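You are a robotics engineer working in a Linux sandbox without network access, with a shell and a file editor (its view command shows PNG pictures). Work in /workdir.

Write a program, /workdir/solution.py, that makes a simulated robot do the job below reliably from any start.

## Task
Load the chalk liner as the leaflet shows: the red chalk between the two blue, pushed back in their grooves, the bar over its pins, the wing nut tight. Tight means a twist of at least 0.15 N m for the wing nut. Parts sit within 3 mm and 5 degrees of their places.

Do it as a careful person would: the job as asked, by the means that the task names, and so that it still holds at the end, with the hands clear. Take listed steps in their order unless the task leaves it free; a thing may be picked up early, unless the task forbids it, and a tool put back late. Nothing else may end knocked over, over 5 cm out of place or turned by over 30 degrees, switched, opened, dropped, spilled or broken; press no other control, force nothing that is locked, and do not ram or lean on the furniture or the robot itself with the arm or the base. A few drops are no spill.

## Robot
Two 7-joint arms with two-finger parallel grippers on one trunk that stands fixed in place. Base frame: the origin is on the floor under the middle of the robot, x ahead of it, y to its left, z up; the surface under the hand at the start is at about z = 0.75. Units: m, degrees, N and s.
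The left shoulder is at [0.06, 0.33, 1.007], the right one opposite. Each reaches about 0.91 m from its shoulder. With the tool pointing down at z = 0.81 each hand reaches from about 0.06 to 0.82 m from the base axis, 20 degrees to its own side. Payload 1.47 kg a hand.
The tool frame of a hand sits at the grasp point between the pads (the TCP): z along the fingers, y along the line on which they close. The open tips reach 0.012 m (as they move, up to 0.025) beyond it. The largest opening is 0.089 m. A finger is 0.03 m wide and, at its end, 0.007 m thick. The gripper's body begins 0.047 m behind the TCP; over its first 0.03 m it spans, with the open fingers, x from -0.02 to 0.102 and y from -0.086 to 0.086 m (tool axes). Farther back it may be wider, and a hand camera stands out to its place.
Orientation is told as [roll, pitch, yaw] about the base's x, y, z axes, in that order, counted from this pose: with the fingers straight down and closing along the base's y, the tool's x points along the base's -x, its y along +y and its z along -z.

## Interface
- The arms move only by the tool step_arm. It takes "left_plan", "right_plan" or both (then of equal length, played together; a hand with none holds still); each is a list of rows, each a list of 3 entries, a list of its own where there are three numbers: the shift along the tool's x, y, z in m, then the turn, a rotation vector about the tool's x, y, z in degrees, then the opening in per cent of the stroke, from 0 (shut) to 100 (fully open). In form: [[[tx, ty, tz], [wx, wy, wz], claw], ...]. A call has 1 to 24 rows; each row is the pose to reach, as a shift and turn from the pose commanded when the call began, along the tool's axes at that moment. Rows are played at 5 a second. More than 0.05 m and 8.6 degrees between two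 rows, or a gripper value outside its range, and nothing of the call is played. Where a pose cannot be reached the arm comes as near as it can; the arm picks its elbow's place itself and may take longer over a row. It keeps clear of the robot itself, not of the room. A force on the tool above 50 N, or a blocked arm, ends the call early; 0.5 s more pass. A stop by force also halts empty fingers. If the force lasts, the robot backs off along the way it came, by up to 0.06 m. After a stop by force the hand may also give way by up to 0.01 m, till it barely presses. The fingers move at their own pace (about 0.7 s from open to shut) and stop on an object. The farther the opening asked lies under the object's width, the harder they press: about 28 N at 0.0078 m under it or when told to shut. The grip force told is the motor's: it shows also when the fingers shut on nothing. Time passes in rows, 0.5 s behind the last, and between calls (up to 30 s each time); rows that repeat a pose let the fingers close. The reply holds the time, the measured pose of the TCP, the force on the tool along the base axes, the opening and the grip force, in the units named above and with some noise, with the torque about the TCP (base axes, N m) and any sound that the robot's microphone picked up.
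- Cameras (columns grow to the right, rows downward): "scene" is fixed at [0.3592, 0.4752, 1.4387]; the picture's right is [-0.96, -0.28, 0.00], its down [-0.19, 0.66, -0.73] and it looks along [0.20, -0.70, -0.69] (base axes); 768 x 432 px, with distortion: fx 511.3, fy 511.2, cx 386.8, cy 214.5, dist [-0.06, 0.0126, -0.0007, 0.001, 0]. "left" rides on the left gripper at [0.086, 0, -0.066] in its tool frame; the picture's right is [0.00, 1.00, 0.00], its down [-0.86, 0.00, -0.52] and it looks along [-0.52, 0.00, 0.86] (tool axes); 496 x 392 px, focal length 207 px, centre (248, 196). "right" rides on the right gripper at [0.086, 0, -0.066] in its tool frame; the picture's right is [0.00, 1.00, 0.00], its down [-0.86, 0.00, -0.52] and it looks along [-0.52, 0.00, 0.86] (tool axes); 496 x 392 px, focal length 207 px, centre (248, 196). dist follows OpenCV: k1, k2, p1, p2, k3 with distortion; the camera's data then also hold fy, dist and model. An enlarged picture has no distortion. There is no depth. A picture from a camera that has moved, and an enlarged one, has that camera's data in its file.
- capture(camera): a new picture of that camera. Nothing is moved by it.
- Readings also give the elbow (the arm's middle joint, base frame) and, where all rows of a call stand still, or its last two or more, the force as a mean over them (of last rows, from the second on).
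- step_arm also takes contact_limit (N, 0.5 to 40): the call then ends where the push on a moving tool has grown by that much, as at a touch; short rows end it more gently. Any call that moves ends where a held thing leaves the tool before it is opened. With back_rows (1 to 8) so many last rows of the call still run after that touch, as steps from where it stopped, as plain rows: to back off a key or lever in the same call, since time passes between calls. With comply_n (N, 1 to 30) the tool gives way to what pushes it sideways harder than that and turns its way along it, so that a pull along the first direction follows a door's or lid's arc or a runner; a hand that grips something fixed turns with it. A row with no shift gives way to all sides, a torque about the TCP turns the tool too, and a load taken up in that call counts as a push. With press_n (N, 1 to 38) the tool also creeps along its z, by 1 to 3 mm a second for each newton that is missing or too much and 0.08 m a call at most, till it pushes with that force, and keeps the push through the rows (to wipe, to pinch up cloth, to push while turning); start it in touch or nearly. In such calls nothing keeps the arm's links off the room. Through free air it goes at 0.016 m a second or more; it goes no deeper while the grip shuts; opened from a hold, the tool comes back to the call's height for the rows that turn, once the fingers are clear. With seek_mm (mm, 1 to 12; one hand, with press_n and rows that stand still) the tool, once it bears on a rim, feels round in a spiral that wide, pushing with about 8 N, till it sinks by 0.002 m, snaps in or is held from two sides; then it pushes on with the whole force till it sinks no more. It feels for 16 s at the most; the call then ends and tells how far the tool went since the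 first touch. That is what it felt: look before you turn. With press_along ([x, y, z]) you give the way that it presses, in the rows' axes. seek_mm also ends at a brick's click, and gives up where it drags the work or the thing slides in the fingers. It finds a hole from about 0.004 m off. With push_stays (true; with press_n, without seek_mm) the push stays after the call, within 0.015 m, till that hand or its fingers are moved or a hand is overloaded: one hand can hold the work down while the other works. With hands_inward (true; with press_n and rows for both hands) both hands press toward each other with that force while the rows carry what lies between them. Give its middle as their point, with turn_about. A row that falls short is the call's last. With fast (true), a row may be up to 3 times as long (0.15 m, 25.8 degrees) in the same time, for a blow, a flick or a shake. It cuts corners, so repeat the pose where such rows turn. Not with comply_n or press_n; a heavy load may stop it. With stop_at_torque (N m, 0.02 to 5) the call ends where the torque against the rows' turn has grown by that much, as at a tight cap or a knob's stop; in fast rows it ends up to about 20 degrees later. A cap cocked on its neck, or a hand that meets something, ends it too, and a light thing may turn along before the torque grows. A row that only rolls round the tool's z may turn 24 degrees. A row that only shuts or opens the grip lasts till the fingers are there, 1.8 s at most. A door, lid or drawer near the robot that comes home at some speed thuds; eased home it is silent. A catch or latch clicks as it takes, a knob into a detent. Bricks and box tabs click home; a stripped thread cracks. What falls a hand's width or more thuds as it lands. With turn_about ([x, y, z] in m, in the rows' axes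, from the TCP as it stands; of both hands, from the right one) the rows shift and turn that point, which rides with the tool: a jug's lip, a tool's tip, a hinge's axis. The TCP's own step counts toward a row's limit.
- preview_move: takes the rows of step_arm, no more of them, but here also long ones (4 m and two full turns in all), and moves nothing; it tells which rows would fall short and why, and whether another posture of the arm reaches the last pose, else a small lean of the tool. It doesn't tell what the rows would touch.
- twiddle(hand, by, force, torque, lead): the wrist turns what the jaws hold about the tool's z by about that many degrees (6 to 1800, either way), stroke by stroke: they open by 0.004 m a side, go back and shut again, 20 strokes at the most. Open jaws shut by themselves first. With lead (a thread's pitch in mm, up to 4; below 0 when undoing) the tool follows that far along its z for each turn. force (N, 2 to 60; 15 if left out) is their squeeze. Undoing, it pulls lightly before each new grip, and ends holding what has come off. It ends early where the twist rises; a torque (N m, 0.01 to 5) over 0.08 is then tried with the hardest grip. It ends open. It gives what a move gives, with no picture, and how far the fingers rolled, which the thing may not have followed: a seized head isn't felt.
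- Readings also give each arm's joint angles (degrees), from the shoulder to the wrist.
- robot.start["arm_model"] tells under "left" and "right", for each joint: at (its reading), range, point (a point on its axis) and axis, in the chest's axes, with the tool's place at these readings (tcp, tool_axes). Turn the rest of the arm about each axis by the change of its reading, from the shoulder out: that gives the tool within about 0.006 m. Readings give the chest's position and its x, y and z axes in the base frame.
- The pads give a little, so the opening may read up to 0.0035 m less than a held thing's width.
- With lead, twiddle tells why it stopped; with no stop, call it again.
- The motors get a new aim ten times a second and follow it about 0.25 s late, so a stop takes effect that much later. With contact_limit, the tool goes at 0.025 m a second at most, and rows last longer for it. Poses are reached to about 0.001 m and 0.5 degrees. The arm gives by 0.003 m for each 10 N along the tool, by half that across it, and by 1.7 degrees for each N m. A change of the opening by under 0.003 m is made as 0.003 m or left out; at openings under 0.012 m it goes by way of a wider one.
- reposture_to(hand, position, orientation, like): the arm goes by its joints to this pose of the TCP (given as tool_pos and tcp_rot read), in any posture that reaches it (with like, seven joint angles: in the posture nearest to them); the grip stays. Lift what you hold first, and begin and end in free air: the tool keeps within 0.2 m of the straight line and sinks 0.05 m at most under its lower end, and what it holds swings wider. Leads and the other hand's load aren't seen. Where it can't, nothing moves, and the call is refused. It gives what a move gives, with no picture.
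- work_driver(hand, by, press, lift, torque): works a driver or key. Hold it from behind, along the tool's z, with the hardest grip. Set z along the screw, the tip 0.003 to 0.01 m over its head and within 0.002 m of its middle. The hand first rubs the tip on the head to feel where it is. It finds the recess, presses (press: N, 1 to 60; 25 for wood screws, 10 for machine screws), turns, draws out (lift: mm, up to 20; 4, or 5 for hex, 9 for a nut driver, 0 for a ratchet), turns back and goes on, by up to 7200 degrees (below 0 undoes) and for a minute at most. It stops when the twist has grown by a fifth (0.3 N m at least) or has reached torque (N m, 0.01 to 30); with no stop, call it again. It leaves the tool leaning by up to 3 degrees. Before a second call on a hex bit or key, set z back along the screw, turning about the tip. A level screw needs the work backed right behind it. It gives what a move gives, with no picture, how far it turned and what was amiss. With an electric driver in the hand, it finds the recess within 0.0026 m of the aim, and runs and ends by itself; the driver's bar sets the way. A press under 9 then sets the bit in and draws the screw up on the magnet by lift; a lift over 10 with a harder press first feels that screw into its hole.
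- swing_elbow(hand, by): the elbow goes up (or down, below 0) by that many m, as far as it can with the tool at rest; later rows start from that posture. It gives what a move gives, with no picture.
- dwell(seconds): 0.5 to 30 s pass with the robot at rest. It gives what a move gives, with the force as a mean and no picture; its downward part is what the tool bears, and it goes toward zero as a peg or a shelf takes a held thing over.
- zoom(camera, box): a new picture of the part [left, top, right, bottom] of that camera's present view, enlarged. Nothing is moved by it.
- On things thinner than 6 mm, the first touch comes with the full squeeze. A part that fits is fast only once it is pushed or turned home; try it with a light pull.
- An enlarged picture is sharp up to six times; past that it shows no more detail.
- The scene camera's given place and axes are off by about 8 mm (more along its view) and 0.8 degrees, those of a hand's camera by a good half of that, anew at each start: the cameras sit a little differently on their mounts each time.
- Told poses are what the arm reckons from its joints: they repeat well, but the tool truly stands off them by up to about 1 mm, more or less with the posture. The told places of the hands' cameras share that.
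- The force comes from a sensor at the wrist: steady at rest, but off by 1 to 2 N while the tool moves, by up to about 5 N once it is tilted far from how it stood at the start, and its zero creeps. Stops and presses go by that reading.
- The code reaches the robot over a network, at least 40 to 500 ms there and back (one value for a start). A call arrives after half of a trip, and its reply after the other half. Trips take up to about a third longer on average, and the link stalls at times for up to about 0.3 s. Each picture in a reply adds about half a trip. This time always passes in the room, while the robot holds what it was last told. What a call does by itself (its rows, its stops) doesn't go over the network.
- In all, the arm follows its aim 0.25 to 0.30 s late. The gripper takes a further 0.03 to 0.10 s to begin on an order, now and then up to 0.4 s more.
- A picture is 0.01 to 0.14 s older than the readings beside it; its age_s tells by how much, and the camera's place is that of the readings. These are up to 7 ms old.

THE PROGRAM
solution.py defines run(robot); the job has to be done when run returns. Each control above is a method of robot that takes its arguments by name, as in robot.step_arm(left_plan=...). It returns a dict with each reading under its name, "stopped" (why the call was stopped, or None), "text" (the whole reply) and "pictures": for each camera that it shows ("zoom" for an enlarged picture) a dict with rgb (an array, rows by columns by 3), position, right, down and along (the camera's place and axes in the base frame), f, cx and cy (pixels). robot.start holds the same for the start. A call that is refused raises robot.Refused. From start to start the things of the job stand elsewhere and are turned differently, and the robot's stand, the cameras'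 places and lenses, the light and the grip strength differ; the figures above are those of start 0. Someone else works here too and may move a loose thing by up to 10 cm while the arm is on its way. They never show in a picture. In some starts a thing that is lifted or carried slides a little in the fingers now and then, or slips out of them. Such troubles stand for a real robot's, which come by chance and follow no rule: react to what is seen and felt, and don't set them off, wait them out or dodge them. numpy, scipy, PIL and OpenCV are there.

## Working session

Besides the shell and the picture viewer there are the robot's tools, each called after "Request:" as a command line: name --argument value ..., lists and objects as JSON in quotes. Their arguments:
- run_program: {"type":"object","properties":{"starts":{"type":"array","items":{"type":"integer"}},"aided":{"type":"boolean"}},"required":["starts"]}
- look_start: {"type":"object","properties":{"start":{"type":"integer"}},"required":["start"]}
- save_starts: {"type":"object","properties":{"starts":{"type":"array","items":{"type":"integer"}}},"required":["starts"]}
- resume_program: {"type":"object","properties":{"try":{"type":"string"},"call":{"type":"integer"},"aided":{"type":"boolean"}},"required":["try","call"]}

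Start 0 reads:
time: 0.0
left_tool_pos: [0.3871, 0.0608, 1.0922]
left_tcp_rot: [0.0, -0.1, -0.1]
left_contact_force: [0.0, 0.0, 0.0]
left_moment: [0.0, 0.0, 0.0]
left_width: 0.0888
left_gripper_force: 0.1
left_joint angles: [33.0, -10.6, 5.7, 107.7, 1.0, 82.8, -141.5]
left_elbow: [0.0549, 0.3271, 1.305]
right_tool_pos: [0.3793, -0.2641, 1.1123]
right_tcp_rot: [-0.1, 0.0, -0.2]
right_contact_force: [0.0, 0.0, 0.0]
right_moment: [0.0, 0.0, 0.0]
right_width: 0.0888
right_gripper_force: 0.0
right_joint angles: [74.4, -42.8, -39.2, 118.2, -25.7, 96.8, -139.6]
right_elbow: [0.0461, -0.5021, 1.2499]
chest position: [-0.0, -0.0, 1.0071]
chest axes: [[1.0, -0.0002, 0.0], [0.0002, 1.0, 0.0], [0.0, 0.0, 1.0]]
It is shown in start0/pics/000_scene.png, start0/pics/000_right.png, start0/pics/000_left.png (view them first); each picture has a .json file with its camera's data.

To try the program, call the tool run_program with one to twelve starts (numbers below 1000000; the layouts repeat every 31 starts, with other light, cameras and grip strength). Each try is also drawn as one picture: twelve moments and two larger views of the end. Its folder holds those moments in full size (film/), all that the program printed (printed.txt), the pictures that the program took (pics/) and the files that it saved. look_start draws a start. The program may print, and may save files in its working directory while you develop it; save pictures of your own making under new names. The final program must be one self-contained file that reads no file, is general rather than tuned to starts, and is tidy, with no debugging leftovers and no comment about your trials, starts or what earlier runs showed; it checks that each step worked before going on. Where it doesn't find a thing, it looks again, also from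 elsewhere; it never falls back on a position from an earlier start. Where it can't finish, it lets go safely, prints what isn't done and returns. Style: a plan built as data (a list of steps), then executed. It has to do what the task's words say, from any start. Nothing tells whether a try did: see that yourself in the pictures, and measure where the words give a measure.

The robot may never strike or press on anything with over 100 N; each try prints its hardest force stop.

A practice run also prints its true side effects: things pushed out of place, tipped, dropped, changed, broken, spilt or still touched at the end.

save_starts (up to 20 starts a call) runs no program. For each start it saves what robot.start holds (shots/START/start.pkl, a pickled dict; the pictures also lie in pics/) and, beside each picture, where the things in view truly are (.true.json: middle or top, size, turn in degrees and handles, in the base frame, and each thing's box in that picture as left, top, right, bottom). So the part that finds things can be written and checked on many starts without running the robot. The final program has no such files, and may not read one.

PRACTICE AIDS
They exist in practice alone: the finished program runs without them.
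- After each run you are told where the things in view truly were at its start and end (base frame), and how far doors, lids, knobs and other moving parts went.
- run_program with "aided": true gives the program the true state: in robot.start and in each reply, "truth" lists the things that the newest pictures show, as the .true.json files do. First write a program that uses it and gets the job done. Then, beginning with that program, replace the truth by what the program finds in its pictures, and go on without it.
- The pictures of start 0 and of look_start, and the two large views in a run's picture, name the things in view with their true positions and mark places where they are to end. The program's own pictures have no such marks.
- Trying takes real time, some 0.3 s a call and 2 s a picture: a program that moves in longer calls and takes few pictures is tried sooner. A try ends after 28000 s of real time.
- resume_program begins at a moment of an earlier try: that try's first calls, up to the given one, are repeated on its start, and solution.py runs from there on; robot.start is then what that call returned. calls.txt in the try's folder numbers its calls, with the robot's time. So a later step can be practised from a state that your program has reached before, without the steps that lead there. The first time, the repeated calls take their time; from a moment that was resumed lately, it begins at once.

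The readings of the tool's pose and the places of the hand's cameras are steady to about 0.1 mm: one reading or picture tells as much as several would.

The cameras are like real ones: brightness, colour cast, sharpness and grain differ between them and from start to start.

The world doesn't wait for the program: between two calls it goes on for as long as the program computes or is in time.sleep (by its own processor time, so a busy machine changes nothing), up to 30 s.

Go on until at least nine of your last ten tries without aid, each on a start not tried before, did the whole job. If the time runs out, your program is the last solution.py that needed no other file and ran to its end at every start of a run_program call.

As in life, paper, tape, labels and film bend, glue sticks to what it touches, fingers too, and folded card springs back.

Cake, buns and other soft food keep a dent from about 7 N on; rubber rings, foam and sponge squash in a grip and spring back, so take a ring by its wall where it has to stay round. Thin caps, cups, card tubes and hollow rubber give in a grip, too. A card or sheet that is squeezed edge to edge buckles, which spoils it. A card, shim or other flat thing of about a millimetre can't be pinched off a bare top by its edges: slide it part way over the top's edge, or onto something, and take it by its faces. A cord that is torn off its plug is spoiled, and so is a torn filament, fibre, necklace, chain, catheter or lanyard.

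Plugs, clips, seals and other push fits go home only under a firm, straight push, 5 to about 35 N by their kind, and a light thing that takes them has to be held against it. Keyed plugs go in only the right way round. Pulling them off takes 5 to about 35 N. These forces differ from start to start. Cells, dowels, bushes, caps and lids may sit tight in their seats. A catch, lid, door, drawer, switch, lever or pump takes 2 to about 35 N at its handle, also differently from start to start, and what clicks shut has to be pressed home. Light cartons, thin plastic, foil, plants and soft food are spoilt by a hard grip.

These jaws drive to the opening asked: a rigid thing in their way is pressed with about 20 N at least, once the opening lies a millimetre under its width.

```bash
cd /workdir; ls -laR . | head -60; cat start0/pics/*.json; nproc; free -g; python3 -c "import cv2, scipy, numpy; print(cv2.__version__, scipy.__version__, numpy.__version__)"
```

```text
.:
total 16
drwxr-xr-x  4 agent agent 4096 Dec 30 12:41 .
drwxr-xr-x 22 root  root  4096 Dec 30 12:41 ..
drwxr-xr-x  2 agent agent 4096 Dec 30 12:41 pics
drwxr-xr-x  3 agent agent 4096 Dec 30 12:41 start0

./pics:
total 8
drwxr-xr-x 2 agent agent 4096 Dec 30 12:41 .
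drwxr-xr-x 4 agent agent 4096 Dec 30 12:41 ..

./start0:
total 12
drwxr-xr-x 3 agent agent 4096 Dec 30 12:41 .
drwxr-xr-x 4 agent agent 4096 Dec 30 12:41 ..
drwxr-xr-x 2 agent agent 4096 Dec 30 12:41 pics

./start0/pics:
total 956
drwxr-xr-x 2 agent agent   4096 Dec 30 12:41 .
drwxr-xr-x 3 agent agent   4096 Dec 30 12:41 ..
-rw-r--r-- 1 agent agent    191 Jan  1  1970 000_left.json
-rw-r--r-- 1 agent agent 275060 Jan  1  1970 000_left.png
-rw-r--r-- 1 agent agent    196 Jan  1  1970 000_right.json
-rw-r--r-- 1 agent agent 260616 Jan  1  1970 000_right.png
-rw-r--r-- 1 agent agent    274 Jan  1  1970 000_scene.json
-rw-r--r-- 1 agent agent 414927 Jan  1  1970 000_scene.png
{"position": [0.3002, 0.0609, 1.1585], "right": [0.0009, 1.0, 0.0006], "down": [0.8543, -0.001, 0.5198], "along": [0.5198, 0.0, -0.8543], "f": 206.8, "cx": 248.0, "cy": 196.0, "age_s": 0.085}{"position": [0.2927, -0.2643, 1.1785], "right": [0.002, 1.0, -0.001], "down": [0.8553, -0.0012, 0.5181], "along": [0.5181, -0.0019, -0.8553], "f": 206.8, "cx": 248.0, "cy": 196.0, "age_s": 0.088}{"position": [0.3592, 0.4752, 1.4387], "right": [-0.9605, -0.2784, 0.0], "down": [-0.1909, 0.6587, -0.7278], "along": [0.2026, -0.699, -0.6858], "f": 511.3, "cx": 386.8, "cy": 214.5, "fy": 511.2, "dist": [-0.06, 0.0126, -0.0007, 0.001, 0], "model": "radial", "age_s": 0.085}2
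               total        used        free      shared  buff/cache   available
Mem:               3           0           3           0           0           3
Swap:              0           0           0
4.12.0 1.16.1 2.3.5
```

View /workdir/start0/pics/000_scene.png

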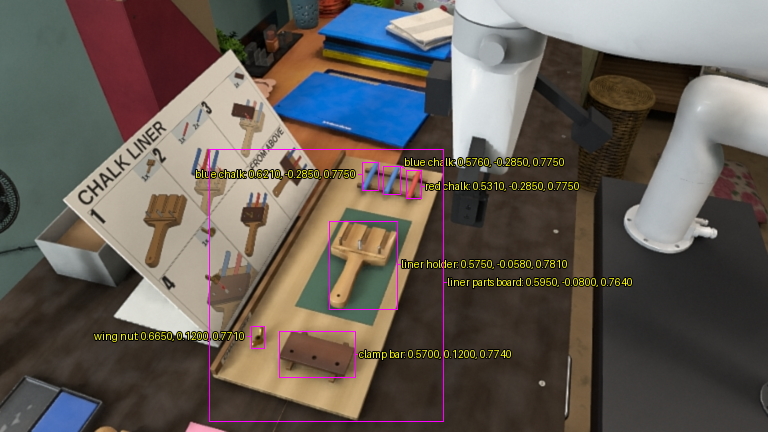

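View /workdir/start0/pics/000_right.png

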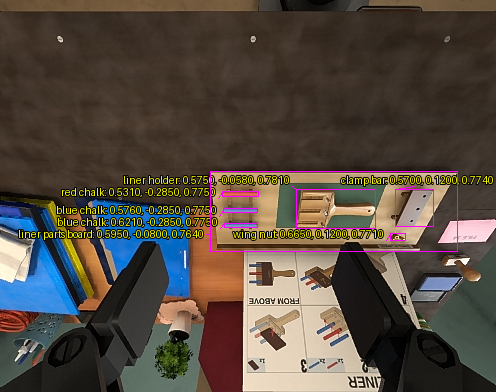

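View /workdir/start0/pics/000_left.png

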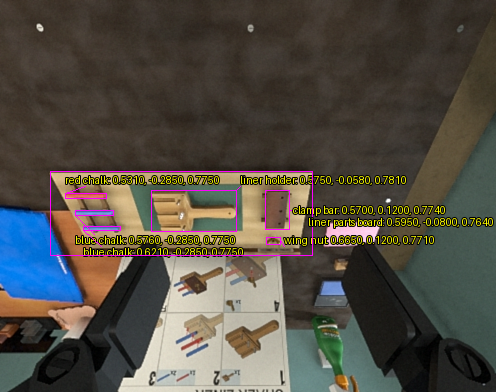

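Request:
save_starts --starts '[0,1,2,3,4,5,6,7,8,9,10,11,12,13,14,15,16,17,18,19]'

```text
shots/0: start.pkl, pics/000_scene.true.json, pics/000_right.true.json, pics/000_left.true.json
shots/1: start.pkl, pics/000_scene.true.json, pics/000_right.true.json, pics/000_left.true.json
shots/2: start.pkl, pics/000_scene.true.json, pics/000_right.true.json, pics/000_left.true.json
shots/3: start.pkl, pics/000_scene.true.json, pics/000_right.true.json, pics/000_left.true.json
shots/4: start.pkl, pics/000_scene.true.json, pics/000_right.true.json, pics/000_left.true.json
shots/5: start.pkl, pics/000_scene.true.json, pics/000_right.true.json, pics/000_left.true.json
shots/6: start.pkl, pics/000_scene.true.json, pics/000_right.true.json, pics/000_left.true.json
shots/7: start.pkl, pics/000_scene.true.json, pics/000_right.true.json, pics/000_left.true.json
shots/8: start.pkl, pics/000_scene.true.json, pics/000_right.true.json, pics/000_left.true.json
shots/9: start.pkl, pics/000_scene.true.json, pics/000_right.true.json, pics/000_left.true.json
shots/10: start.pkl, pics/000_scene.true.json, pics/000_right.true.json, pics/000_left.true.json
shots/11: start.pkl, pics/000_scene.true.json, pics/000_right.true.json, pics/000_left.true.json
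shots/12: start.pkl, pics/000_scene.true.json, pics/000_right.true.json, pics/000_left.true.json
shots/13: start.pkl, pics/000_scene.true.json, pics/000_right.true.json, pics/000_left.true.json
shots/14: start.pkl, pics/000_scene.true.json, pics/000_right.true.json, pics/000_left.true.json
shots/15: start.pkl, pics/000_scene.true.json, pics/000_right.true.json, pics/000_left.true.json
shots/16: start.pkl, pics/000_scene.true.json, pics/000_right.true.json, pics/000_left.true.json
shots/17: start.pkl, pics/000_scene.true.json, pics/000_right.true.json, pics/000_left.true.json
shots/18: start.pkl, pics/000_scene.true.json, pics/000_right.true.json, pics/000_left.true.json
shots/19: start.pkl, pics/000_scene.true.json, pics/000_right.true.json, pics/000_left.true.json
```

```bash
cd /workdir; ls -R shots | head -30; cat shots/0/pics/*scene*.true.json
```

```text
shots:
0
1
10
11
12
13
14
15
16
17
18
19
2
3
4
5
6
7
8
9

shots/0:
pics
start.pkl

shots/0/pics:
000_left.json
000_left.png
000_left.true.json
{"time_s": 0.0, "things": [{"name": "blue chalk", "centre": [0.576, -0.285, 0.775], "size": [0.08, 0.01, 0.01], "yaw": -90.0, "tilt": 8, "foot_top_z": [0.769, 0.781], "box": [383, 166, 400, 194]}, {"name": "red chalk", "centre": [0.531, -0.285, 0.775], "size": [0.08, 0.01, 0.01], "yaw": -90.0, "tilt": 8, "foot_top_z": [0.769, 0.781], "box": [406, 170, 421, 198]}, {"name": "blue chalk", "centre": [0.621, -0.285, 0.775], "size": [0.08, 0.01, 0.01], "yaw": -90.0, "tilt": 8, "foot_top_z": [0.769, 0.781], "box": [362, 162, 378, 190]}, {"name": "clamp bar", "centre": [0.57, 0.12, 0.774], "size": [0.1, 0.045, 0.008], "yaw": 180.0, "tilt": 0, "foot_top_z": [0.77, 0.778], "box": [279, 331, 355, 377]}, {"name": "wing nut", "centre": [0.665, 0.12, 0.771], "size": [0.035, 0.012, 0.018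], "yaw": -90.0, "tilt": 0, "foot_top_z": [0.762, 0.779], "box": [251, 326, 264, 348]}, {"name": "liner holder", "centre": [0.575, -0.058, 0.781], "size": [0.1, 0.175, 0.036], "yaw": 180.0, "tilt": 0, "foot_top_z": [0.763, 0.799], "box": [329, 221, 397, 309]}, {"name": "liner parts board", "centre": [0.595, -0.08, 0.764], "size": [0.54, 0.22, 0.028], "yaw": -90.0, "tilt": 0, "foot_top_z": [0.75, 0.778], "box": [209, 149, 443, 421]}]}
```

```bash
cd /workdir; cat > tools_sum.py <<'E'
import json,glob,pickle,numpy as np,sys
for s in sorted(int(p.split('/')[1]) for p in glob.glob('shots/*')):
    th={}
    T=json.load(open(f'shots/{s}/pics/000_scene.true.json'))['things']
    st=pickle.load(open(f'shots/{s}/start.pkl','rb'))
    print(s, 'L',np.round(st['left_tool_pos'],3),'R',np.round(st['right_tool_pos'],3), 'cam',np.round(st['pictures']['scene']['position'],2))
    for t in T: print('   ',t['name'],t['centre'],t['size'],t['yaw'],t['tilt'],t['foot_top_z'])
E
python3 tools_sum.py; python3 -c "
import pickle
st=pickle.load(open('shots/0/start.pkl','rb'))
for k,v in st.items():
    if k!='pictures': print(k,v)
print({k:{a:(b if a!='rgb' else b.shape) for a,b in v.items()} for k,v in st['pictures'].items()})
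"
```

```text
0 L [0.387 0.061 1.092] R [ 0.379 -0.264  1.112] cam [0.36 0.48 1.44]
    blue chalk [0.576, -0.285, 0.775] [0.08, 0.01, 0.01] -90.0 8 [0.769, 0.781]
    red chalk [0.531, -0.285, 0.775] [0.08, 0.01, 0.01] -90.0 8 [0.769, 0.781]
    blue chalk [0.621, -0.285, 0.775] [0.08, 0.01, 0.01] -90.0 8 [0.769, 0.781]
    clamp bar [0.57, 0.12, 0.774] [0.1, 0.045, 0.008] 180.0 0 [0.77, 0.778]
    wing nut [0.665, 0.12, 0.771] [0.035, 0.012, 0.018] -90.0 0 [0.762, 0.779]
    liner holder [0.575, -0.058, 0.781] [0.1, 0.175, 0.036] 180.0 0 [0.763, 0.799]
    liner parts board [0.595, -0.08, 0.764] [0.54, 0.22, 0.028] -90.0 0 [0.75, 0.778]
1 L [0.444 0.13  1.032] R [ 0.402 -0.229  1.068] cam [ 0.09 -0.82  1.6 ]
    blue chalk [0.626, -0.235, 0.775] [0.08, 0.01, 0.01] -90.0 8 [0.769, 0.781]
    red chalk [0.581, -0.235, 0.775] [0.08, 0.01, 0.01] -90.0 8 [0.769, 0.781]
    blue chalk [0.671, -0.235, 0.775] [0.08, 0.01, 0.01] -90.0 8 [0.769, 0.781]
    clamp bar [0.62, 0.17, 0.774] [0.1, 0.045, 0.008] 180.0 0 [0.77, 0.778]
    wing nut [0.701, 0.171, 0.768] [0.035, 0.012, 0.018] 28.0 90 [0.762, 0.774]
    liner holder [0.625, -0.008, 0.781] [0.1, 0.175, 0.036] 180.0 0 [0.763, 0.799]
    liner parts board [0.645, -0.03, 0.764] [0.54, 0.22, 0.028] -90.0 0 [0.75, 0.778]
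stopped None
text time: 0.0
left_tool_pos: [0.3871, 0.0608, 1.0922]
left_tcp_rot: [0.0, -0.1, -0.1]
left_contact_force: [0.0, 0.0, 0.0]
left_moment: [0.0, 0.0, 0.0]
left_width: 0.0888
left_gripper_force: 0.1
left_joint angles: [33.0, -10.6, 5.7, 107.7, 1.0, 82.8, -141.5]
left_elbow: [0.0549, 0.3271, 1.305]
right_tool_pos: [0.3793, -0.2641, 1.1123]
right_tcp_rot: [-0.1, 0.0, -0.2]
right_contact_force: [0.0, 0.0, 0.0]
right_moment: [0.0, 0.0, 0.0]
right_width: 0.0888
right_gripper_force: 0.0
right_joint angles: [74.4, -42.8, -39.2, 118.2, -25.7, 96.8, -139.6]
right_elbow: [0.0461, -0.5021, 1.2499]
chest position: [-0.0, -0.0, 1.0071]
chest axes: [[1.0, -0.0002, 0.0], [0.0002, 1.0, 0.0], [0.0, 0.0, 1.0]]
time 0.0
left_tool_pos [0.3871, 0.0608, 1.0922]
left_tcp_rot [0.0, -0.1, -0.1]
left_contact_force [0.0, 0.0, 0.0]
left_moment [0.0, 0.0, 0.0]
left_width 0.0888
left_gripper_force 0.1
left_joint angles [33.0, -10.6, 5.7, 107.7, 1.0, 82.8, -141.5]
left_elbow [0.0549, 0.3271, 1.305]
right_tool_pos [0.3793, -0.2641, 1.1123]
right_tcp_rot [-0.1, 0.0, -0.2]
right_contact_force [0.0, 0.0, 0.0]
right_moment [0.0, 0.0, 0.0]
right_width 0.0888
right_gripper_force 0.0
right_joint angles [74.4, -42.8, -39.2, 118.2, -25.7, 96.8, -139.6]
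right_elbow [0.0461, -0.5021, 1.2499]
chest position [-0.0, -0.0, 1.0071]
chest axes [[1.0, -0.0002, 0.0], [0.0002, 1.0, 0.0], [0.0, 0.0, 1.0]]
arm_model {'left': {'at': [33.03, -10.62, 5.74, 107.72, 1.0, 82.81, -141.53], 'range': [[-175.0, 175.0], [-116.0, 118.0], [-175.0, 175.0], [-3.0, 181.0], [-175.0, 175.0], [-95.0, 178.0], [-175.0, 175.0]], 'point': [[0.06, 0.33, 0.0], [0.06, 0.33, 0.0], [0.0147, 0.3594, 0.288], [0.0549, 0.327, 0.2976], [0.3274, 0.1082, 0.3318], [0.3274, 0.1082, 0.3318], [0.3869, 0.0609, 0.2349]], 'axis': [[0.0, 0.0, -1.0], [0.545, 0.8384, 0.0], [0.1545, -0.1004, -0.9829], [0.6247, 0.7806, 0.0184], [-0.7761, 0.6182, 0.1245], [0.6231, 0.7821, 0.0011], [-0.0012, -0.0005, 1.0]], 'slides': [False, False, False, False, False, False, False], 'tcp': [0.3871, 0.0609, 0.0851], 'tool_axes': [[-1.0, 0.0013, -0.0012], [0.0013, 1.0, 0.0005], [0.0012, 0.0005, -1.0]]}, 'right': {'at': [74.38, -42.78, -39.25, 118.18, -25.65, 96.78, -139.63], 'range': [[-175.0, 175.0], [-116.0, 118.0], [-175.0, 175.0], [-3.0, 181.0], [-175.0, 175.0], [-95.0, 178.0], [-175.0, 175.0]], 'point': [[0.06, -0.33, 0.0], [0.06, -0.33, 0.0], [0.0064, -0.5216, 0.2151], [0.0464, -0.5018, 0.2427], [0.3216, -0.3131, 0.3521], [0.3216, -0.3131, 0.3521], [0.3795, -0.2641, 0.255]], 'axis': [[0.0, 0.0, 1.0], [-0.9631, 0.2693, 0.0], [-0.1829, -0.6541, 0.734], [-0.6208, 0.6558, 0.4297], [0.7583, 0.6413, 0.1169], [-0.6457, 0.7636, -0.0003], [-0.0007, -0.001, -1.0]], 'slides': [False, False, False, False, False, False, False], 'tcp': [0.3794, -0.2643, 0.1052], 'tool_axes': [[-1.0, 0.0027, 0.0007], [0.0027, 1.0, -0.001], [-0.0007, -0.001, -1.0]]}}
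{'scene': {'position': array([0.3592, 0.4752, 1.4387]), 'right': array([-0.9605, -0.2784,  0.    ]), 'down': array([-0.1909,  0.6587, -0.7278]), 'along': array([ 0.2026, -0.699 , -0.6858]), 'f': 511.3, 'cx': 386.8, 'cy': 214.5, 'fy': 511.2, 'dist': array([-0.06  ,  0.0126, -0.0007,  0.001 ,  0.    ]), 'model': 'radial', 'age_s': 0.085, 'rgb': (432, 768, 3)}, 'right': {'position': array([ 0.2927, -0.2643,  1.1785]), 'right': array([ 0.002,  1.   , -0.001]), 'down': array([ 0.8553, -0.0012,  0.5181]), 'along': array([ 0.5181, -0.0019, -0.8553]), 'f': 206.8, 'cx': 248.0, 'cy': 196.0, 'age_s': 0.088, 'rgb': (392, 496, 3)}, 'left': {'position': array([0.3002, 0.0609, 1.1585]), 'right': array([9.e-04, 1.e+00, 6.e-04]), 'down': array([ 0.8543, -0.001 ,  0.5198]), 'along': array([ 0.5198,  0.    , -0.8543]), 'f': 206.8, 'cx': 248.0, 'cy': 196.0, 'age_s': 0.085, 'rgb': (392, 496, 3)}}Traceback (most recent call last):
  File "/workdir/tools_sum.py", line 7, in <module>
    for t in T: print('   ',t['name'],t['centre'],t['size'],t['yaw'],t['tilt'],t['foot_top_z'])
                                                  ~^^^^^^^^
KeyError: 'size'
```

Request:
save_starts --starts '[20,21,22,23,24,25,26,27,28,29,30]'

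```text
shots/20: start.pkl, pics/000_scene.true.json, pics/000_right.true.json, pics/000_left.true.json
shots/21: start.pkl, pics/000_scene.true.json, pics/000_right.true.json, pics/000_left.true.json
shots/22: start.pkl, pics/000_scene.true.json, pics/000_right.true.json, pics/000_left.true.json
shots/23: start.pkl, pics/000_scene.true.json, pics/000_right.true.json, pics/000_left.true.json
shots/24: start.pkl, pics/000_scene.true.json, pics/000_right.true.json, pics/000_left.true.json
shots/25: start.pkl, pics/000_scene.true.json, pics/000_right.true.json, pics/000_left.true.json
shots/26: start.pkl, pics/000_scene.true.json, pics/000_right.true.json, pics/000_left.true.json
shots/27: start.pkl, pics/000_scene.true.json, pics/000_right.true.json, pics/000_left.true.json
shots/28: start.pkl, pics/000_scene.true.json, pics/000_right.true.json, pics/000_left.true.json
shots/29: start.pkl, pics/000_scene.true.json, pics/000_right.true.json, pics/000_left.true.json
shots/30: start.pkl, pics/000_scene.true.json, pics/000_right.true.json, pics/000_left.true.json
```

```bash
cd /workdir; cat > tools_sum.py <<'E'
import json,glob,pickle,numpy as np,sys
for s in sorted(int(p.split('/')[1]) for p in glob.glob('shots/*')):
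    th={}
    for c in ('scene','left','right'):
        for t in json.load(open(f'shots/{s}/pics/000_{c}.true.json'))['things']:
            th[(t['name'],tuple(t.get('centre',t.get('top',[]))))]=t
    st=pickle.load(open(f'shots/{s}/start.pkl','rb'))
    print(s, 'L',np.round(st['left_tool_pos'],2),'R',np.round(st['right_tool_pos'],2), 'cam',np.round(st['pictures']['scene']['position'],2))
    o=[]
    for k in sorted(th):
        t=th[k]
        if 'size' not in t: o.append(str({a:b for a,b in t.items() if a!='box'})); continue
        o.append(f"{t['name'][:9]} {t['centre']} y{t['yaw']:.0f} t{t['tilt']}")
    print('   '+' | '.join(o))
E
python3 tools_sum.py
```

```text
0 L [0.39 0.06 1.09] R [ 0.38 -0.26  1.11] cam [0.36 0.48 1.44]
   blue chal [0.576, -0.285, 0.775] y-90 t8 | blue chal [0.621, -0.285, 0.775] y-90 t8 | clamp bar [0.57, 0.12, 0.774] y180 t0 | liner hol [0.575, -0.058, 0.781] y180 t0 | liner par [0.595, -0.08, 0.764] y-90 t0 | red chalk [0.531, -0.285, 0.775] y-90 t8 | wing nut [0.665, 0.12, 0.771] y-90 t0
1 L [0.44 0.13 1.03] R [ 0.4  -0.23  1.07] cam [ 0.09 -0.82  1.6 ]
   blue chal [0.626, -0.235, 0.775] y-90 t8 | blue chal [0.671, -0.235, 0.775] y-90 t8 | clamp bar [0.62, 0.17, 0.774] y180 t0 | liner hol [0.625, -0.008, 0.781] y180 t0 | liner par [0.645, -0.03, 0.764] y-90 t0 | red chalk [0.581, -0.235, 0.775] y-90 t8 | {'name': 'stationery drawer', 'centre': [0.414, 0.05, 0.637], 'handles': [[0.245, 0.05, 0.659]], 'moves': 'slides', 'axis': [-1.0, 0.0, 0.0], 'now': 0.0, 'shut_open': [0.0, 0.27]} | wing nut [0.701, 0.171, 0.768] y28 t90
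2 L [0.38 0.57 1.09] R [ 0.32 -0.63  1.03] cam [ 0.17 -0.72  1.7 ]
   blue chal [0.676, -0.235, 0.775] y-90 t8 | blue chal [0.721, -0.235, 0.775] y-90 t8 | clamp bar [0.67, 0.17, 0.774] y180 t0 | {'name': 'cleaning drawer', 'centre': [0.463, -0.75, 0.637], 'handles': [[0.295, -0.75, 0.659]], 'moves': 'slides', 'axis': [-1.0, 0.0, 0.0], 'now': 0.0, 'shut_open': [0.0, 0.27]} | red chalk [0.631, -0.235, 0.775] y-90 t8 | wing nut [0.765, 0.17, 0.771] y-90 t0
3 L [0.45 0.67 1.04] R [ 0.35 -0.17  1.1 ] cam [0.25 0.71 1.68]
   blue chal [0.626, -0.185, 0.775] y-90 t8 | blue chal [0.671, -0.185, 0.775] y-90 t8 | clamp bar [0.62, 0.22, 0.774] y-180 t0 | red chalk [0.581, -0.185, 0.775] y-90 t8 | wing nut [0.715, 0.22, 0.771] y-90 t0
4 L [0.42 0.19 1.04] R [ 0.38 -0.1   1.09] cam [ 0.35 -0.53  1.42]
   blue chal [0.576, -0.135, 0.775] y-90 t8 | blue chal [0.621, -0.135, 0.775] y-90 t8 | clamp bar [0.57, 0.27, 0.774] y180 t0 | liner hol [0.575, 0.092, 0.781] y180 t0 | liner par [0.595, 0.07, 0.764] y-90 t0 | red chalk [0.531, -0.135, 0.775] y-90 t8 | {'name': 'stationery drawer', 'centre': [0.364, 0.15, 0.637], 'handles': [[0.195, 0.15, 0.659]], 'moves': 'slides', 'axis': [-1.0, 0.0, 0.0], 'now': 0.0, 'shut_open': [0.0, 0.27]} | wing nut [0.681, 0.263, 0.768] y-81 t90
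5 L [0.41 0.53 1.07] R [ 0.28 -0.66  1.03] cam [ 0.24 -0.68  1.81]
   blue chal [0.676, -0.335, 0.775] y-90 t8 | blue chal [0.721, -0.335, 0.775] y-90 t8 | clamp bar [0.67, 0.07, 0.774] y180 t0 | red chalk [0.631, -0.335, 0.775] y-90 t8 | wing nut [0.765, 0.07, 0.771] y-90 t0
6 L [0.44 0.14 1.04] R [ 0.39 -0.26  1.07] cam [0.1  0.5  1.84]
   blue chal [0.576, -0.235, 0.775] y-90 t8 | blue chal [0.621, -0.235, 0.775] y-90 t8 | clamp bar [0.57, 0.17, 0.774] y180 t0 | index car [0.66, 0.37, 0.751] y-87 t0 | liner hol [0.575, -0.008, 0.781] y180 t0 | liner par [0.595, -0.03, 0.764] y-90 t0 | red chalk [0.531, -0.235, 0.775] y-90 t8 | {'name': 'stationery drawer', 'centre': [0.364, 0.05, 0.637], 'handles': [[0.195, 0.05, 0.659]], 'moves': 'slides', 'axis': [-1.0, 0.0, 0.0], 'now': 0.0, 'shut_open': [0.0, 0.27]} | wing nut [0.681, 0.172, 0.768] y-56 t90
7 L [0.44 0.16 1.05] R [ 0.38 -0.26  1.11] cam [-0.02  0.68  2.17]
   blue chal [0.576, -0.235, 0.775] y-90 t8 | blue chal [0.621, -0.235, 0.775] y-90 t8 | clamp bar [0.57, 0.17, 0.774] y180 t0 | index car [0.66, 0.37, 0.751] y-87 t0 | liner hol [0.575, -0.008, 0.781] y180 t0 | liner par [0.595, -0.03, 0.764] y-90 t0 | red chalk [0.531, -0.235, 0.775] y-90 t8 | {'name': 'stationery drawer', 'centre': [0.364, 0.05, 0.637], 'handles': [[0.195, 0.05, 0.659]], 'moves': 'slides', 'axis': [-1.0, 0.0, 0.0], 'now': 0.0, 'shut_open': [0.0, 0.27]} | wing nut [0.665, 0.17, 0.771] y-90 t0
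8 L [0.46 0.06 0.98] R [ 0.4  -0.31  1.04] cam [ 0.24 -0.69  1.4 ]
   blue chal [0.626, -0.335, 0.775] y-90 t8 | blue chal [0.671, -0.335, 0.775] y-90 t8 | clamp bar [0.62, 0.07, 0.774] y180 t0 | index car [0.71, 0.27, 0.751] y-87 t0 | liner hol [0.625, -0.108, 0.781] y180 t0 | liner par [0.645, -0.13, 0.764] y-90 t0 | red chalk [0.581, -0.335, 0.775] y-90 t8 | {'name': 'stationery drawer', 'centre': [0.414, -0.05, 0.637], 'handles': [[0.245, -0.05, 0.659]], 'moves': 'slides', 'axis': [-1.0, 0.0, 0.0], 'now': 0.0, 'shut_open': [0.0, 0.27]} | wing nut [0.715, 0.07, 0.771] y-90 t0
9 L [0.4  0.54 1.06] R [ 0.39 -0.25  1.08] cam [0.15 0.6  1.63]
   blue chal [0.576, -0.285, 0.775] y-90 t8 | blue chal [0.621, -0.285, 0.775] y-90 t8 | clamp bar [0.57, 0.12, 0.774] y180 t0 | liner hol [0.575, -0.058, 0.781] y180 t0 | liner par [0.595, -0.08, 0.764] y-90 t0 | red chalk [0.531, -0.285, 0.775] y-90 t8 | wing nut [0.683, 0.137, 0.768] y-136 t90
10 L [0.45 0.12 1.04] R [ 0.44 -0.31  1.02] cam [ 0.39 -0.69  1.39]
   blue chal [0.626, -0.285, 0.775] y-90 t8 | blue chal [0.671, -0.285, 0.775] y-90 t8 | clamp bar [0.62, 0.12, 0.774] y180 t0 | index car [0.71, 0.32, 0.751] y-87 t0 | liner hol [0.625, -0.058, 0.781] y180 t0 | liner par [0.645, -0.08, 0.764] y-90 t0 | red chalk [0.581, -0.285, 0.775] y-90 t8 | {'name': 'stationery drawer', 'centre': [0.414, 0.0, 0.637], 'handles': [[0.245, 0.0, 0.659]], 'moves': 'slides', 'axis': [-1.0, 0.0, 0.0], 'now': 0.0, 'shut_open': [0.0, 0.27]} | wing nut [0.715, 0.12, 0.771] y-90 t0
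11 L [0.41 0.53 1.07] R [ 0.35 -0.3   1.11] cam [0.28 0.53 1.71]
   blue chal [0.676, -0.335, 0.775] y-90 t8 | blue chal [0.721, -0.335, 0.775] y-90 t8 | clamp bar [0.67, 0.07, 0.774] y180 t0 | red chalk [0.631, -0.335, 0.775] y-90 t8 | wing nut [0.765, 0.07, 0.771] y-90 t0
12 L [0.38 0.57 1.07] R [ 0.33 -0.63  1.07] cam [0.03 0.61 1.66]
   blue chal [0.676, -0.235, 0.775] y-90 t8 | blue chal [0.721, -0.235, 0.775] y-90 t8 | clamp bar [0.67, 0.17, 0.774] y180 t0 | red chalk [0.631, -0.235, 0.775] y-90 t8 | wing nut [0.765, 0.17, 0.771] y-90 t0
13 L [0.44 0.16 1.07] R [ 0.42 -0.2   1.05] cam [0.41 0.59 1.4 ]
   blue chal [0.676, -0.185, 0.775] y-90 t8 | blue chal [0.721, -0.185, 0.775] y-90 t8 | clamp bar [0.67, 0.22, 0.774] y180 t0 | liner hol [0.675, 0.042, 0.781] y180 t0 | liner par [0.695, 0.02, 0.764] y-90 t0 | red chalk [0.631, -0.185, 0.775] y-90 t8 | {'name': 'stationery drawer', 'centre': [0.464, 0.1, 0.637], 'handles': [[0.295, 0.1, 0.659]], 'moves': 'slides', 'axis': [-1.0, 0.0, 0.0], 'now': 0.0, 'shut_open': [0.0, 0.27]} | wing nut [0.765, 0.22, 0.771] y-90 t0
14 L [0.41 0.53 1.11] R [ 0.47 -0.38  1.07] cam [ 0.42 -0.7   1.5 ]
   blue chal [0.726, -0.335, 0.775] y-90 t8 | blue chal [0.771, -0.335, 0.775] y-90 t8 | clamp bar [0.72, 0.07, 0.774] y-180 t0 | red chalk [0.681, -0.335, 0.775] y-90 t8 | wing nut [0.825, 0.058, 0.768] y71 t90
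15 L [0.45 0.67 0.98] R [ 0.42 -0.2   1.04] cam [0.13 0.85 1.96]
   blue chal [0.676, -0.185, 0.775] y-90 t8 | blue chal [0.721, -0.185, 0.775] y-90 t8 | clamp bar [0.67, 0.22, 0.774] y180 t0 | liner hol [0.675, 0.042, 0.781] y180 t0 | red chalk [0.631, -0.185, 0.775] y-90 t8 | wing nut [0.765, 0.22, 0.771] y-90 t0
16 L [0.36 0.16 1.09] R [ 0.41 -0.21  1.07] cam [0.39 0.6  1.4 ]
   blue chal [0.626, -0.185, 0.775] y-90 t8 | blue chal [0.671, -0.185, 0.775] y-90 t8 | clamp bar [0.62, 0.22, 0.774] y180 t0 | liner hol [0.625, 0.042, 0.781] y180 t0 | red chalk [0.581, -0.185, 0.775] y-90 t8 | wing nut [0.732, 0.215, 0.768] y-109 t90
17 L [0.44 0.13 1.03] R [ 0.44 -0.28  1.04] cam [0.42 0.6  1.36]
   blue chal [0.626, -0.235, 0.775] y-90 t8 | blue chal [0.671, -0.235, 0.775] y-90 t8 | clamp bar [0.62, 0.17, 0.774] y180 t0 | liner hol [0.625, -0.008, 0.781] y180 t0 | liner par [0.645, -0.03, 0.764] y-90 t0 | red chalk [0.581, -0.235, 0.775] y-90 t8 | {'name': 'stationery drawer', 'centre': [0.414, 0.05, 0.637], 'handles': [[0.245, 0.05, 0.659]], 'moves': 'slides', 'axis': [-1.0, 0.0, 0.0], 'now': 0.0, 'shut_open': [0.0, 0.27]} | wing nut [0.715, 0.185, 0.768] y97 t90
18 L [0.5  0.11 1.01] R [ 0.4  -0.23  1.07] cam [ 0.36 -0.59  1.49]
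   blue chal [0.626, -0.285, 0.775] y-90 t8 | blue chal [0.671, -0.285, 0.775] y-90 t8 | clamp bar [0.62, 0.12, 0.774] y180 t0 | index car [0.71, 0.32, 0.751] y-87 t0 | liner hol [0.625, -0.058, 0.781] y180 t0 | liner lea [0.868, -0.078, 0.883] y-89 t0 | liner par [0.645, -0.08, 0.764] y-90 t0 | red chalk [0.581, -0.285, 0.775] y-90 t8 | rubber st [0.81, 0.33, 0.789] y-85 t0 | {'name': 'stationery drawer', 'centre': [0.414, 0.0, 0.637], 'handles': [[0.245, 0.0, 0.659]], 'moves': 'slides', 'axis': [-1.0, 0.0, 0.0], 'now': 0.0, 'shut_open': [0.0, 0.27]} | wing nut [0.7, 0.139, 0.768] y-72 t90
19 L [0.44 0.14 1.02] R [ 0.42 -0.2   1.02] cam [0.39 0.58 1.35]
   blue chal [0.626, -0.235, 0.775] y-90 t8 | blue chal [0.671, -0.235, 0.775] y-90 t8 | clamp bar [0.62, 0.17, 0.774] y180 t0 | index car [0.71, 0.37, 0.751] y-87 t0 | liner hol [0.625, -0.008, 0.781] y180 t0 | liner par [0.645, -0.03, 0.764] y-90 t0 | red chalk [0.581, -0.235, 0.775] y-90 t8 | {'name': 'stationery drawer', 'centre': [0.414, 0.05, 0.637], 'handles': [[0.245, 0.05, 0.659]], 'moves': 'slides', 'axis': [-1.0, 0.0, 0.0], 'now': 0.0, 'shut_open': [0.0, 0.27]} | wing nut [0.715, 0.17, 0.771] y-90 t0
20 L [0.4  0.23 1.08] R [ 0.36 -0.16  1.11] cam [ 0.13 -0.76  1.6 ]
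   blue chal [0.626, -0.135, 0.775] y-90 t8 | blue chal [0.671, -0.135, 0.775] y-90 t8 | clamp bar [0.62, 0.27, 0.774] y-180 t0 | liner hol [0.625, 0.092, 0.781] y-180 t0 | liner par [0.645, 0.07, 0.764] y-90 t0 | red chalk [0.581, -0.135, 0.775] y-90 t8 | {'name': 'stationery drawer', 'centre': [0.414, 0.15, 0.637], 'handles': [[0.245, 0.15, 0.659]], 'moves': 'slides', 'axis': [-1.0, 0.0, 0.0], 'now': 0.0, 'shut_open': [0.0, 0.27]} | wing nut [0.715, 0.27, 0.771] y-90 t0
21 L [0.41 0.53 1.08] R [ 0.38 -0.26  1.1 ] cam [0.19 0.6  1.62]
   blue chal [0.726, -0.335, 0.775] y-90 t8 | blue chal [0.771, -0.335, 0.775] y-90 t8 | clamp bar [0.72, 0.07, 0.774] y180 t0 | red chalk [0.681, -0.335, 0.775] y-90 t8 | wing nut [0.815, 0.07, 0.771] y-90 t0
22 L [0.42 0.19 1.04] R [ 0.43 -0.16  1.02] cam [ 0.39 -0.5   1.45]
   blue chal [0.626, -0.135, 0.775] y-90 t8 | blue chal [0.671, -0.135, 0.775] y-90 t8 | clamp bar [0.62, 0.27, 0.774] y180 t0 | liner hol [0.625, 0.092, 0.781] y180 t0 | liner par [0.645, 0.07, 0.764] y-90 t0 | red chalk [0.581, -0.135, 0.775] y-90 t8 | {'name': 'stationery drawer', 'centre': [0.414, 0.15, 0.637], 'handles': [[0.245, 0.15, 0.659]], 'moves': 'slides', 'axis': [-1.0, 0.0, 0.0], 'now': 0.0, 'shut_open': [0.0, 0.27]} | wing nut [0.718, 0.252, 0.768] y-170 t90
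23 L [0.47 0.64 1.02] R [ 0.41 -0.22  1.09] cam [0.31 0.69 1.68]
   blue chal [0.676, -0.235, 0.775] y-90 t8 | blue chal [0.721, -0.235, 0.775] y-90 t8 | clamp bar [0.67, 0.17, 0.774] y180 t0 | red chalk [0.631, -0.235, 0.775] y-90 t8 | wing nut [0.765, 0.17, 0.771] y-90 t0
24 L [0.39 0.55 1.09] R [ 0.47 -0.33  1.02] cam [0.21 0.56 1.68]
   blue chal [0.676, -0.285, 0.775] y-90 t8 | blue chal [0.721, -0.285, 0.775] y-90 t8 | clamp bar [0.67, 0.12, 0.774] y180 t0 | liner hol [0.675, -0.058, 0.781] y180 t0 | liner par [0.695, -0.08, 0.764] y-90 t0 | red chalk [0.631, -0.285, 0.775] y-90 t8 | wing nut [0.765, 0.12, 0.771] y-90 t0
25 L [0.4  0.23 1.11] R [ 0.38 -0.1   1.1 ] cam [ 0.41 -0.57  1.36]
   blue chal [0.576, -0.135, 0.775] y-90 t8 | blue chal [0.621, -0.135, 0.775] y-90 t8 | clamp bar [0.57, 0.27, 0.774] y-180 t0 | liner hol [0.575, 0.092, 0.781] y-180 t0 | liner par [0.595, 0.07, 0.764] y-90 t0 | red chalk [0.531, -0.135, 0.775] y-90 t8 | wing nut [0.665, 0.27, 0.771] y-90 t0
26 L [0.37 0.12 1.1 ] R [ 0.33 -0.63  1.11] cam [ 0.24 -0.73  1.67]
   blue chal [0.676, -0.235, 0.775] y-90 t8 | blue chal [0.721, -0.235, 0.775] y-90 t8 | clamp bar [0.67, 0.17, 0.774] y180 t0 | red chalk [0.631, -0.235, 0.775] y-90 t8 | wing nut [0.765, 0.17, 0.771] y-90 t0
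27 L [0.38 0.57 1.06] R [ 0.42 -0.2   1.01] cam [-0.05  0.7   1.41]
   blue chal [0.576, -0.235, 0.775] y-90 t8 | blue chal [0.621, -0.235, 0.775] y-90 t8 | clamp bar [0.57, 0.17, 0.774] y180 t0 | liner hol [0.575, -0.008, 0.781] y180 t0 | liner par [0.595, -0.03, 0.764] y-90 t0 | red chalk [0.531, -0.235, 0.775] y-90 t8 | wing nut [0.658, 0.177, 0.768] y-70 t90
28 L [0.41 0.53 1.08] R [ 0.48 -0.42  1.05] cam [0.17 0.49 1.69]
   blue chal [0.676, -0.335, 0.775] y-90 t8 | blue chal [0.721, -0.335, 0.775] y-90 t8 | clamp bar [0.67, 0.07, 0.774] y180 t0 | liner hol [0.675, -0.108, 0.781] y180 t0 | red chalk [0.631, -0.335, 0.775] y-90 t8 | wing nut [0.759, 0.08, 0.768] y-36 t90
29 L [0.49 0.61 1.  ] R [ 0.43 -0.27  1.06] cam [ 0.02 -1.12  1.96]
   blue chal [0.626, -0.285, 0.775] y-90 t8 | blue chal [0.671, -0.285, 0.775] y-90 t8 | clamp bar [0.62, 0.12, 0.774] y180 t0 | index car [0.71, 0.32, 0.751] y-87 t0 | liner hol [0.625, -0.058, 0.781] y180 t0 | liner par [0.645, -0.08, 0.764] y-90 t0 | red chalk [0.581, -0.285, 0.775] y-90 t8 | wing nut [0.715, 0.12, 0.771] y-90 t0
30 L [0.36 0.16 1.09] R [ 0.44 -0.16  1.04] cam [ 0.34 -0.56  1.34]
   blue chal [0.626, -0.135, 0.775] y-90 t8 | blue chal [0.671, -0.135, 0.775] y-90 t8 | clamp bar [0.62, 0.27, 0.774] y180 t0 | liner hol [0.625, 0.092, 0.781] y180 t0 | liner par [0.645, 0.07, 0.764] y-90 t0 | red chalk [0.581, -0.135, 0.775] y-90 t8 | wing nut [0.715, 0.27, 0.771] y-90 t0
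```

```bash
cd /workdir; mkdir -p dev; cat > dev/base.py <<'E'
import numpy as np, cv2, pickle
from scipy.spatial.transform import Rotation as Rot
R0=np.diag([-1.,1.,-1.])
def rpy2R(rpy): return Rot.from_euler('xyz',rpy,degrees=True).as_matrix()@R0
def R2rpy(R): return Rot.from_matrix(R@R0.T).as_euler('xyz',degrees=True)
class Arm:
    def __init__(s,robot,side):
        s.r=robot; s.side=side; s.last=robot.start
        s.p=np.array(robot.start[side+'_tool_pos']); s.R=rpy2R(robot.start[side+'_tcp_rot']); s.claw=100
    def go(s,p,R=None,claw=None,step=0.045,**kw):
        R=s.R if R is None else R
        if claw is not None: s.claw=claw
        d=s.R.T@(np.array(p)-s.p); w=Rot.from_matrix(s.R.T@R).as_rotvec(degrees=True)
        n=int(max(1,np.ceil(np.linalg.norm(d)/step),np.ceil(np.linalg.norm(w)/8)))
        if n>22:
            s.go(s.p+(np.array(p)-s.p)/2, s.R@Rot.from_rotvec(w/2,degrees=True).as_matrix(),step=step); return s.go(p,R,step=step,**kw)
        rows=[[list(map(float,d*(i+1)/n)),list(map(float,w*(i+1)/n)),s.claw] for i in range(n)]
        rows+= [rows[-1]]
        s.last=s.r.step_arm(**{s.side+'_plan':rows},**kw)
        s.p=np.array(p,float); s.R=R
        print(s.side,np.round(p,4),np.round(R2rpy(R),1),'->',s.last[s.side+'_tool_pos'],s.last[s.side+'_tcp_rot'],s.last['stopped'],list(s.last.get('pictures',{})))
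        return s.last
E
cat dev/base.py > solution.py; cat >> solution.py <<'E'
def run(robot):
    L=Arm(robot,'left'); R=Arm(robot,'right')
    print(robot.start.get('truth'))
    r=robot.zoom(camera='scene',box=[60,40,330,350]); print(r['text'])
    r=R.go([0.40,-0.40,1.05]); print(r['text'])
    L.go([0.55,-0.05,1.0],rpy2R([0,-20,0]))
    robot.capture(camera='left')
    L.go([0.50,-0.08,1.0],rpy2R([0,0,0]))
    r=robot.capture(camera='left'); print(r['text'])
    L.go([0.62,-0.08,0.90],rpy2R([0,0,0]))
    robot.capture(camera='left')
    L.go([0.62,-0.08,0.86],rpy2R([0,20,0]))
    robot.capture(camera='left')
    robot.zoom(camera='left',box=[148,96,348,296])
    L.go([0.65,0.12,0.85],rpy2R([0,0,0]))
    robot.capture(camera='left')
    robot.zoom(camera='left',box=[148,96,348,296])
E
```

```text
(no output)
```

Request:
run_program --starts '[0]' --aided true

```text
start 0: the program ran to its end; ended at 13 s after 14 calls; force stops 0; side effects: none; picture: runs/003_start0/film.png
truly, at the start (base frame, m): blue chalk middle [0.576, -0.285, 0.775], turned -90.0 degrees; red chalk middle [0.531, -0.285, 0.775], turned -90.0 degrees; blue chalk middle [0.621, -0.285, 0.775], turned -90.0 degrees; clamp bar middle [0.57, 0.12, 0.774], turned 180.0 degrees; wing nut middle [0.665, 0.12, 0.771], turned -90.0 degrees; liner holder middle [0.575, -0.058, 0.781], turned 180.0 degrees; liner parts board middle [0.595, -0.08, 0.764], turned -90.0 degrees
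truly, at the end (base frame, m): blue chalk middle [0.576, -0.285, 0.775], turned -90.0 degrees; red chalk middle [0.531, -0.285, 0.775], turned -90.0 degrees; blue chalk middle [0.621, -0.285, 0.775], turned -90.0 degrees; clamp bar middle [0.57, 0.12, 0.774], turned 180.0 degrees; wing nut middle [0.665, 0.12, 0.771], turned -90.0 degrees; index card middle [0.66, 0.32, 0.751], turned -87.0 degrees; liner parts board middle [0.595, -0.08, 0.764], turned -90.0 degrees; liner holder middle [0.575, -0.058, 0.781], turned 180.0 degrees; liner leaflet middle [0.821, -0.067, 0.883], turned -90.0 degrees; rubber stamp middle [0.76, 0.33, 0.789], turned -85.0 degrees; ink pad middle [0.9, 0.33, 0.758], turned -90.0 degrees; pay envelope middle [1.018, 0.002, 0.804], turned 2.0 degrees; stationery drawer middle [0.364, 0.0, 0.637], slid to 0.0 (shut 0.0, open 0.27); card box middle [1.018, 0.0, 0.792], turned -87.0 degrees
truly, parts that move: stationery drawer slides from 0 (shut) to 270 (open) mm: 0 at the start, 0 to 0 on the way, 0 at the end
[{'name': 'blue chalk', 'centre': [0.576, -0.285, 0.775], 'size': [0.08, 0.01, 0.01], 'yaw': -90.0, 'tilt': 8, 'foot_top_z': [0.769, 0.781]}, {'name': 'red chalk', 'centre': [0.531, -0.285, 0.775], 'size': [0.08, 0.01, 0.01], 'yaw': -90.0, 'tilt': 8, 'foot_top_z': [0.769, 0.781]}, {'name': 'blue chalk', 'centre': [0.621, -0.285, 0.775], 'size': [0.08, 0.01, 0.01], 'yaw': -90.0, 'tilt': 8, 'foot_top_z': [0.769, 0.781]}, {'name': 'clamp bar', 'centre': [0.57, 0.12, 0.774], 'size': [0.1, 0.045, 0.008], 'yaw': 180.0, 'tilt': 0, 'foot_top_z': [0.77, 0.778]}, {'name': 'wing nut', 'centre': [0.665, 0.12, 0.771], 'size': [0.035, 0.012, 0.018], 'yaw': -90.0, 'tilt': 0, 'foot_top_z': [0.762, 0.779]}, {'name': 'liner holder', 'centre': [0.575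, -0.058, 0.781], 'size': [0.1, 0.175, 0.036], 'yaw': 180.0, 'tilt': 0, 'foot_top_z': [0.763, 0.799]}, {'name': 'liner parts board', 'centre': [0.595, -0.08, 0.764], 'size': [0.54, 0.22, 0.028], 'yaw': -90.0, 'tilt': 0, 'foot_top_z': [0.75, 0.778]}]
1.36 times; it has an f, cx and cy of its own
right [ 0.4  -0.4   1.05] [-0.1  0.  -0.2] -> [0.4002, -0.4005, 1.05] [0.0, 0.1, -0.2] None []
time: 1.8
left_tool_pos: [0.3871, 0.0607, 1.0922]
left_tcp_rot: [0.0, -0.1, -0.1]
left_contact_force: [0.0, 0.2, -0.2]
left_moment: [-0.03, 0.0, 0.01]
left_width: 0.0888
left_gripper_force: 0.0
left_joint angles: [33.0, -10.6, 5.7, 107.7, 1.0, 82.8, -141.5]
left_elbow: [0.0549, 0.3271, 1.305]
right_tool_pos: [0.4002, -0.4005, 1.05]
right_tcp_rot: [0.0, 0.1, -0.2]
right_contact_force: [-0.1, 0.1, 0.1]
right_moment: [-0.03, -0.01, 0.0]
right_width: 0.0888
right_gripper_force: 0.1
right_joint angles: [66.4, -53.6, -50.5, 124.7, -38.5, 94.8, -152.9]
right_elbow: [0.0112, -0.5439, 1.208]
right joints allow a turn about the tool's z of: [360.0, -60.0]
chest position: [-0.0, -0.0, 1.0071]
chest axes: [[1.0, -0.0001, 0.0], [0.0001, 1.0, 0.0], [0.0, 0.0, 1.0]]
left [ 0.55 -0.05  1.  ] [  0. -20.   0.] -> [0.5496, -0.0502, 0.9999] [-0.1, -20.1, -0.2] None []
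left [ 0.5  -0.08  1.  ] [0. 0. 0.] -> [0.5001, -0.0801, 0.9994] [0.1, 0.0, -0.2] None []
taken
left [ 0.62 -0.08  0.9 ] [0. 0. 0.] -> [0.6201, -0.0797, 0.9] [0.1, -0.1, -0.2] None []
left [ 0.62 -0.08  0.86] [ 0. 20.  0.] -> [0.6196, -0.0788, 0.8903] [0.1, 4.9, 0.1] None []
left [0.65 0.12 0.85] [0. 0. 0.] -> [0.6504, 0.12, 0.8874] [0.0, -15.0, -0.1] None []
```

```bash
cd /workdir; ls -R runs/; cat runs/003_start0/calls.txt
```

```text
runs/:
003_start0

runs/003_start0:
calls.txt
film
film.png
pics
printed.txt
solution.py

runs/003_start0/film:
00_0s.png
01_0s.png
02_5s.png
03_5s.png
04_5s.png
05_5s.png
06_13s.png
07_13s.png
08_13s.png
09_13s.png
10_13s.png
11_13s.png

runs/003_start0/pics:
000_left.json
000_left.png
000_right.json
000_right.png
000_scene.json
000_scene.png
001_zoom.json
001_zoom.png
004_left.json
004_left.png
007_left.json
007_left.png
009_left.json
009_left.png
011_left.json
011_left.png
012_zoom.json
012_zoom.png
015_left.json
015_left.png
016_zoom.json
016_zoom.png
1 0.1 s zoom
2 1.8 s step_arm
3 3.8 s step_arm
4 4.0 s capture
5 5.5 s step_arm
6 5.6 s capture
7 7.5 s step_arm
8 7.6 s capture
9 9.3 s step_arm
10 9.4 s capture
11 9.6 s zoom
12 12.6 s step_arm
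13 12.7 s capture
14 12.8 s zoom
```

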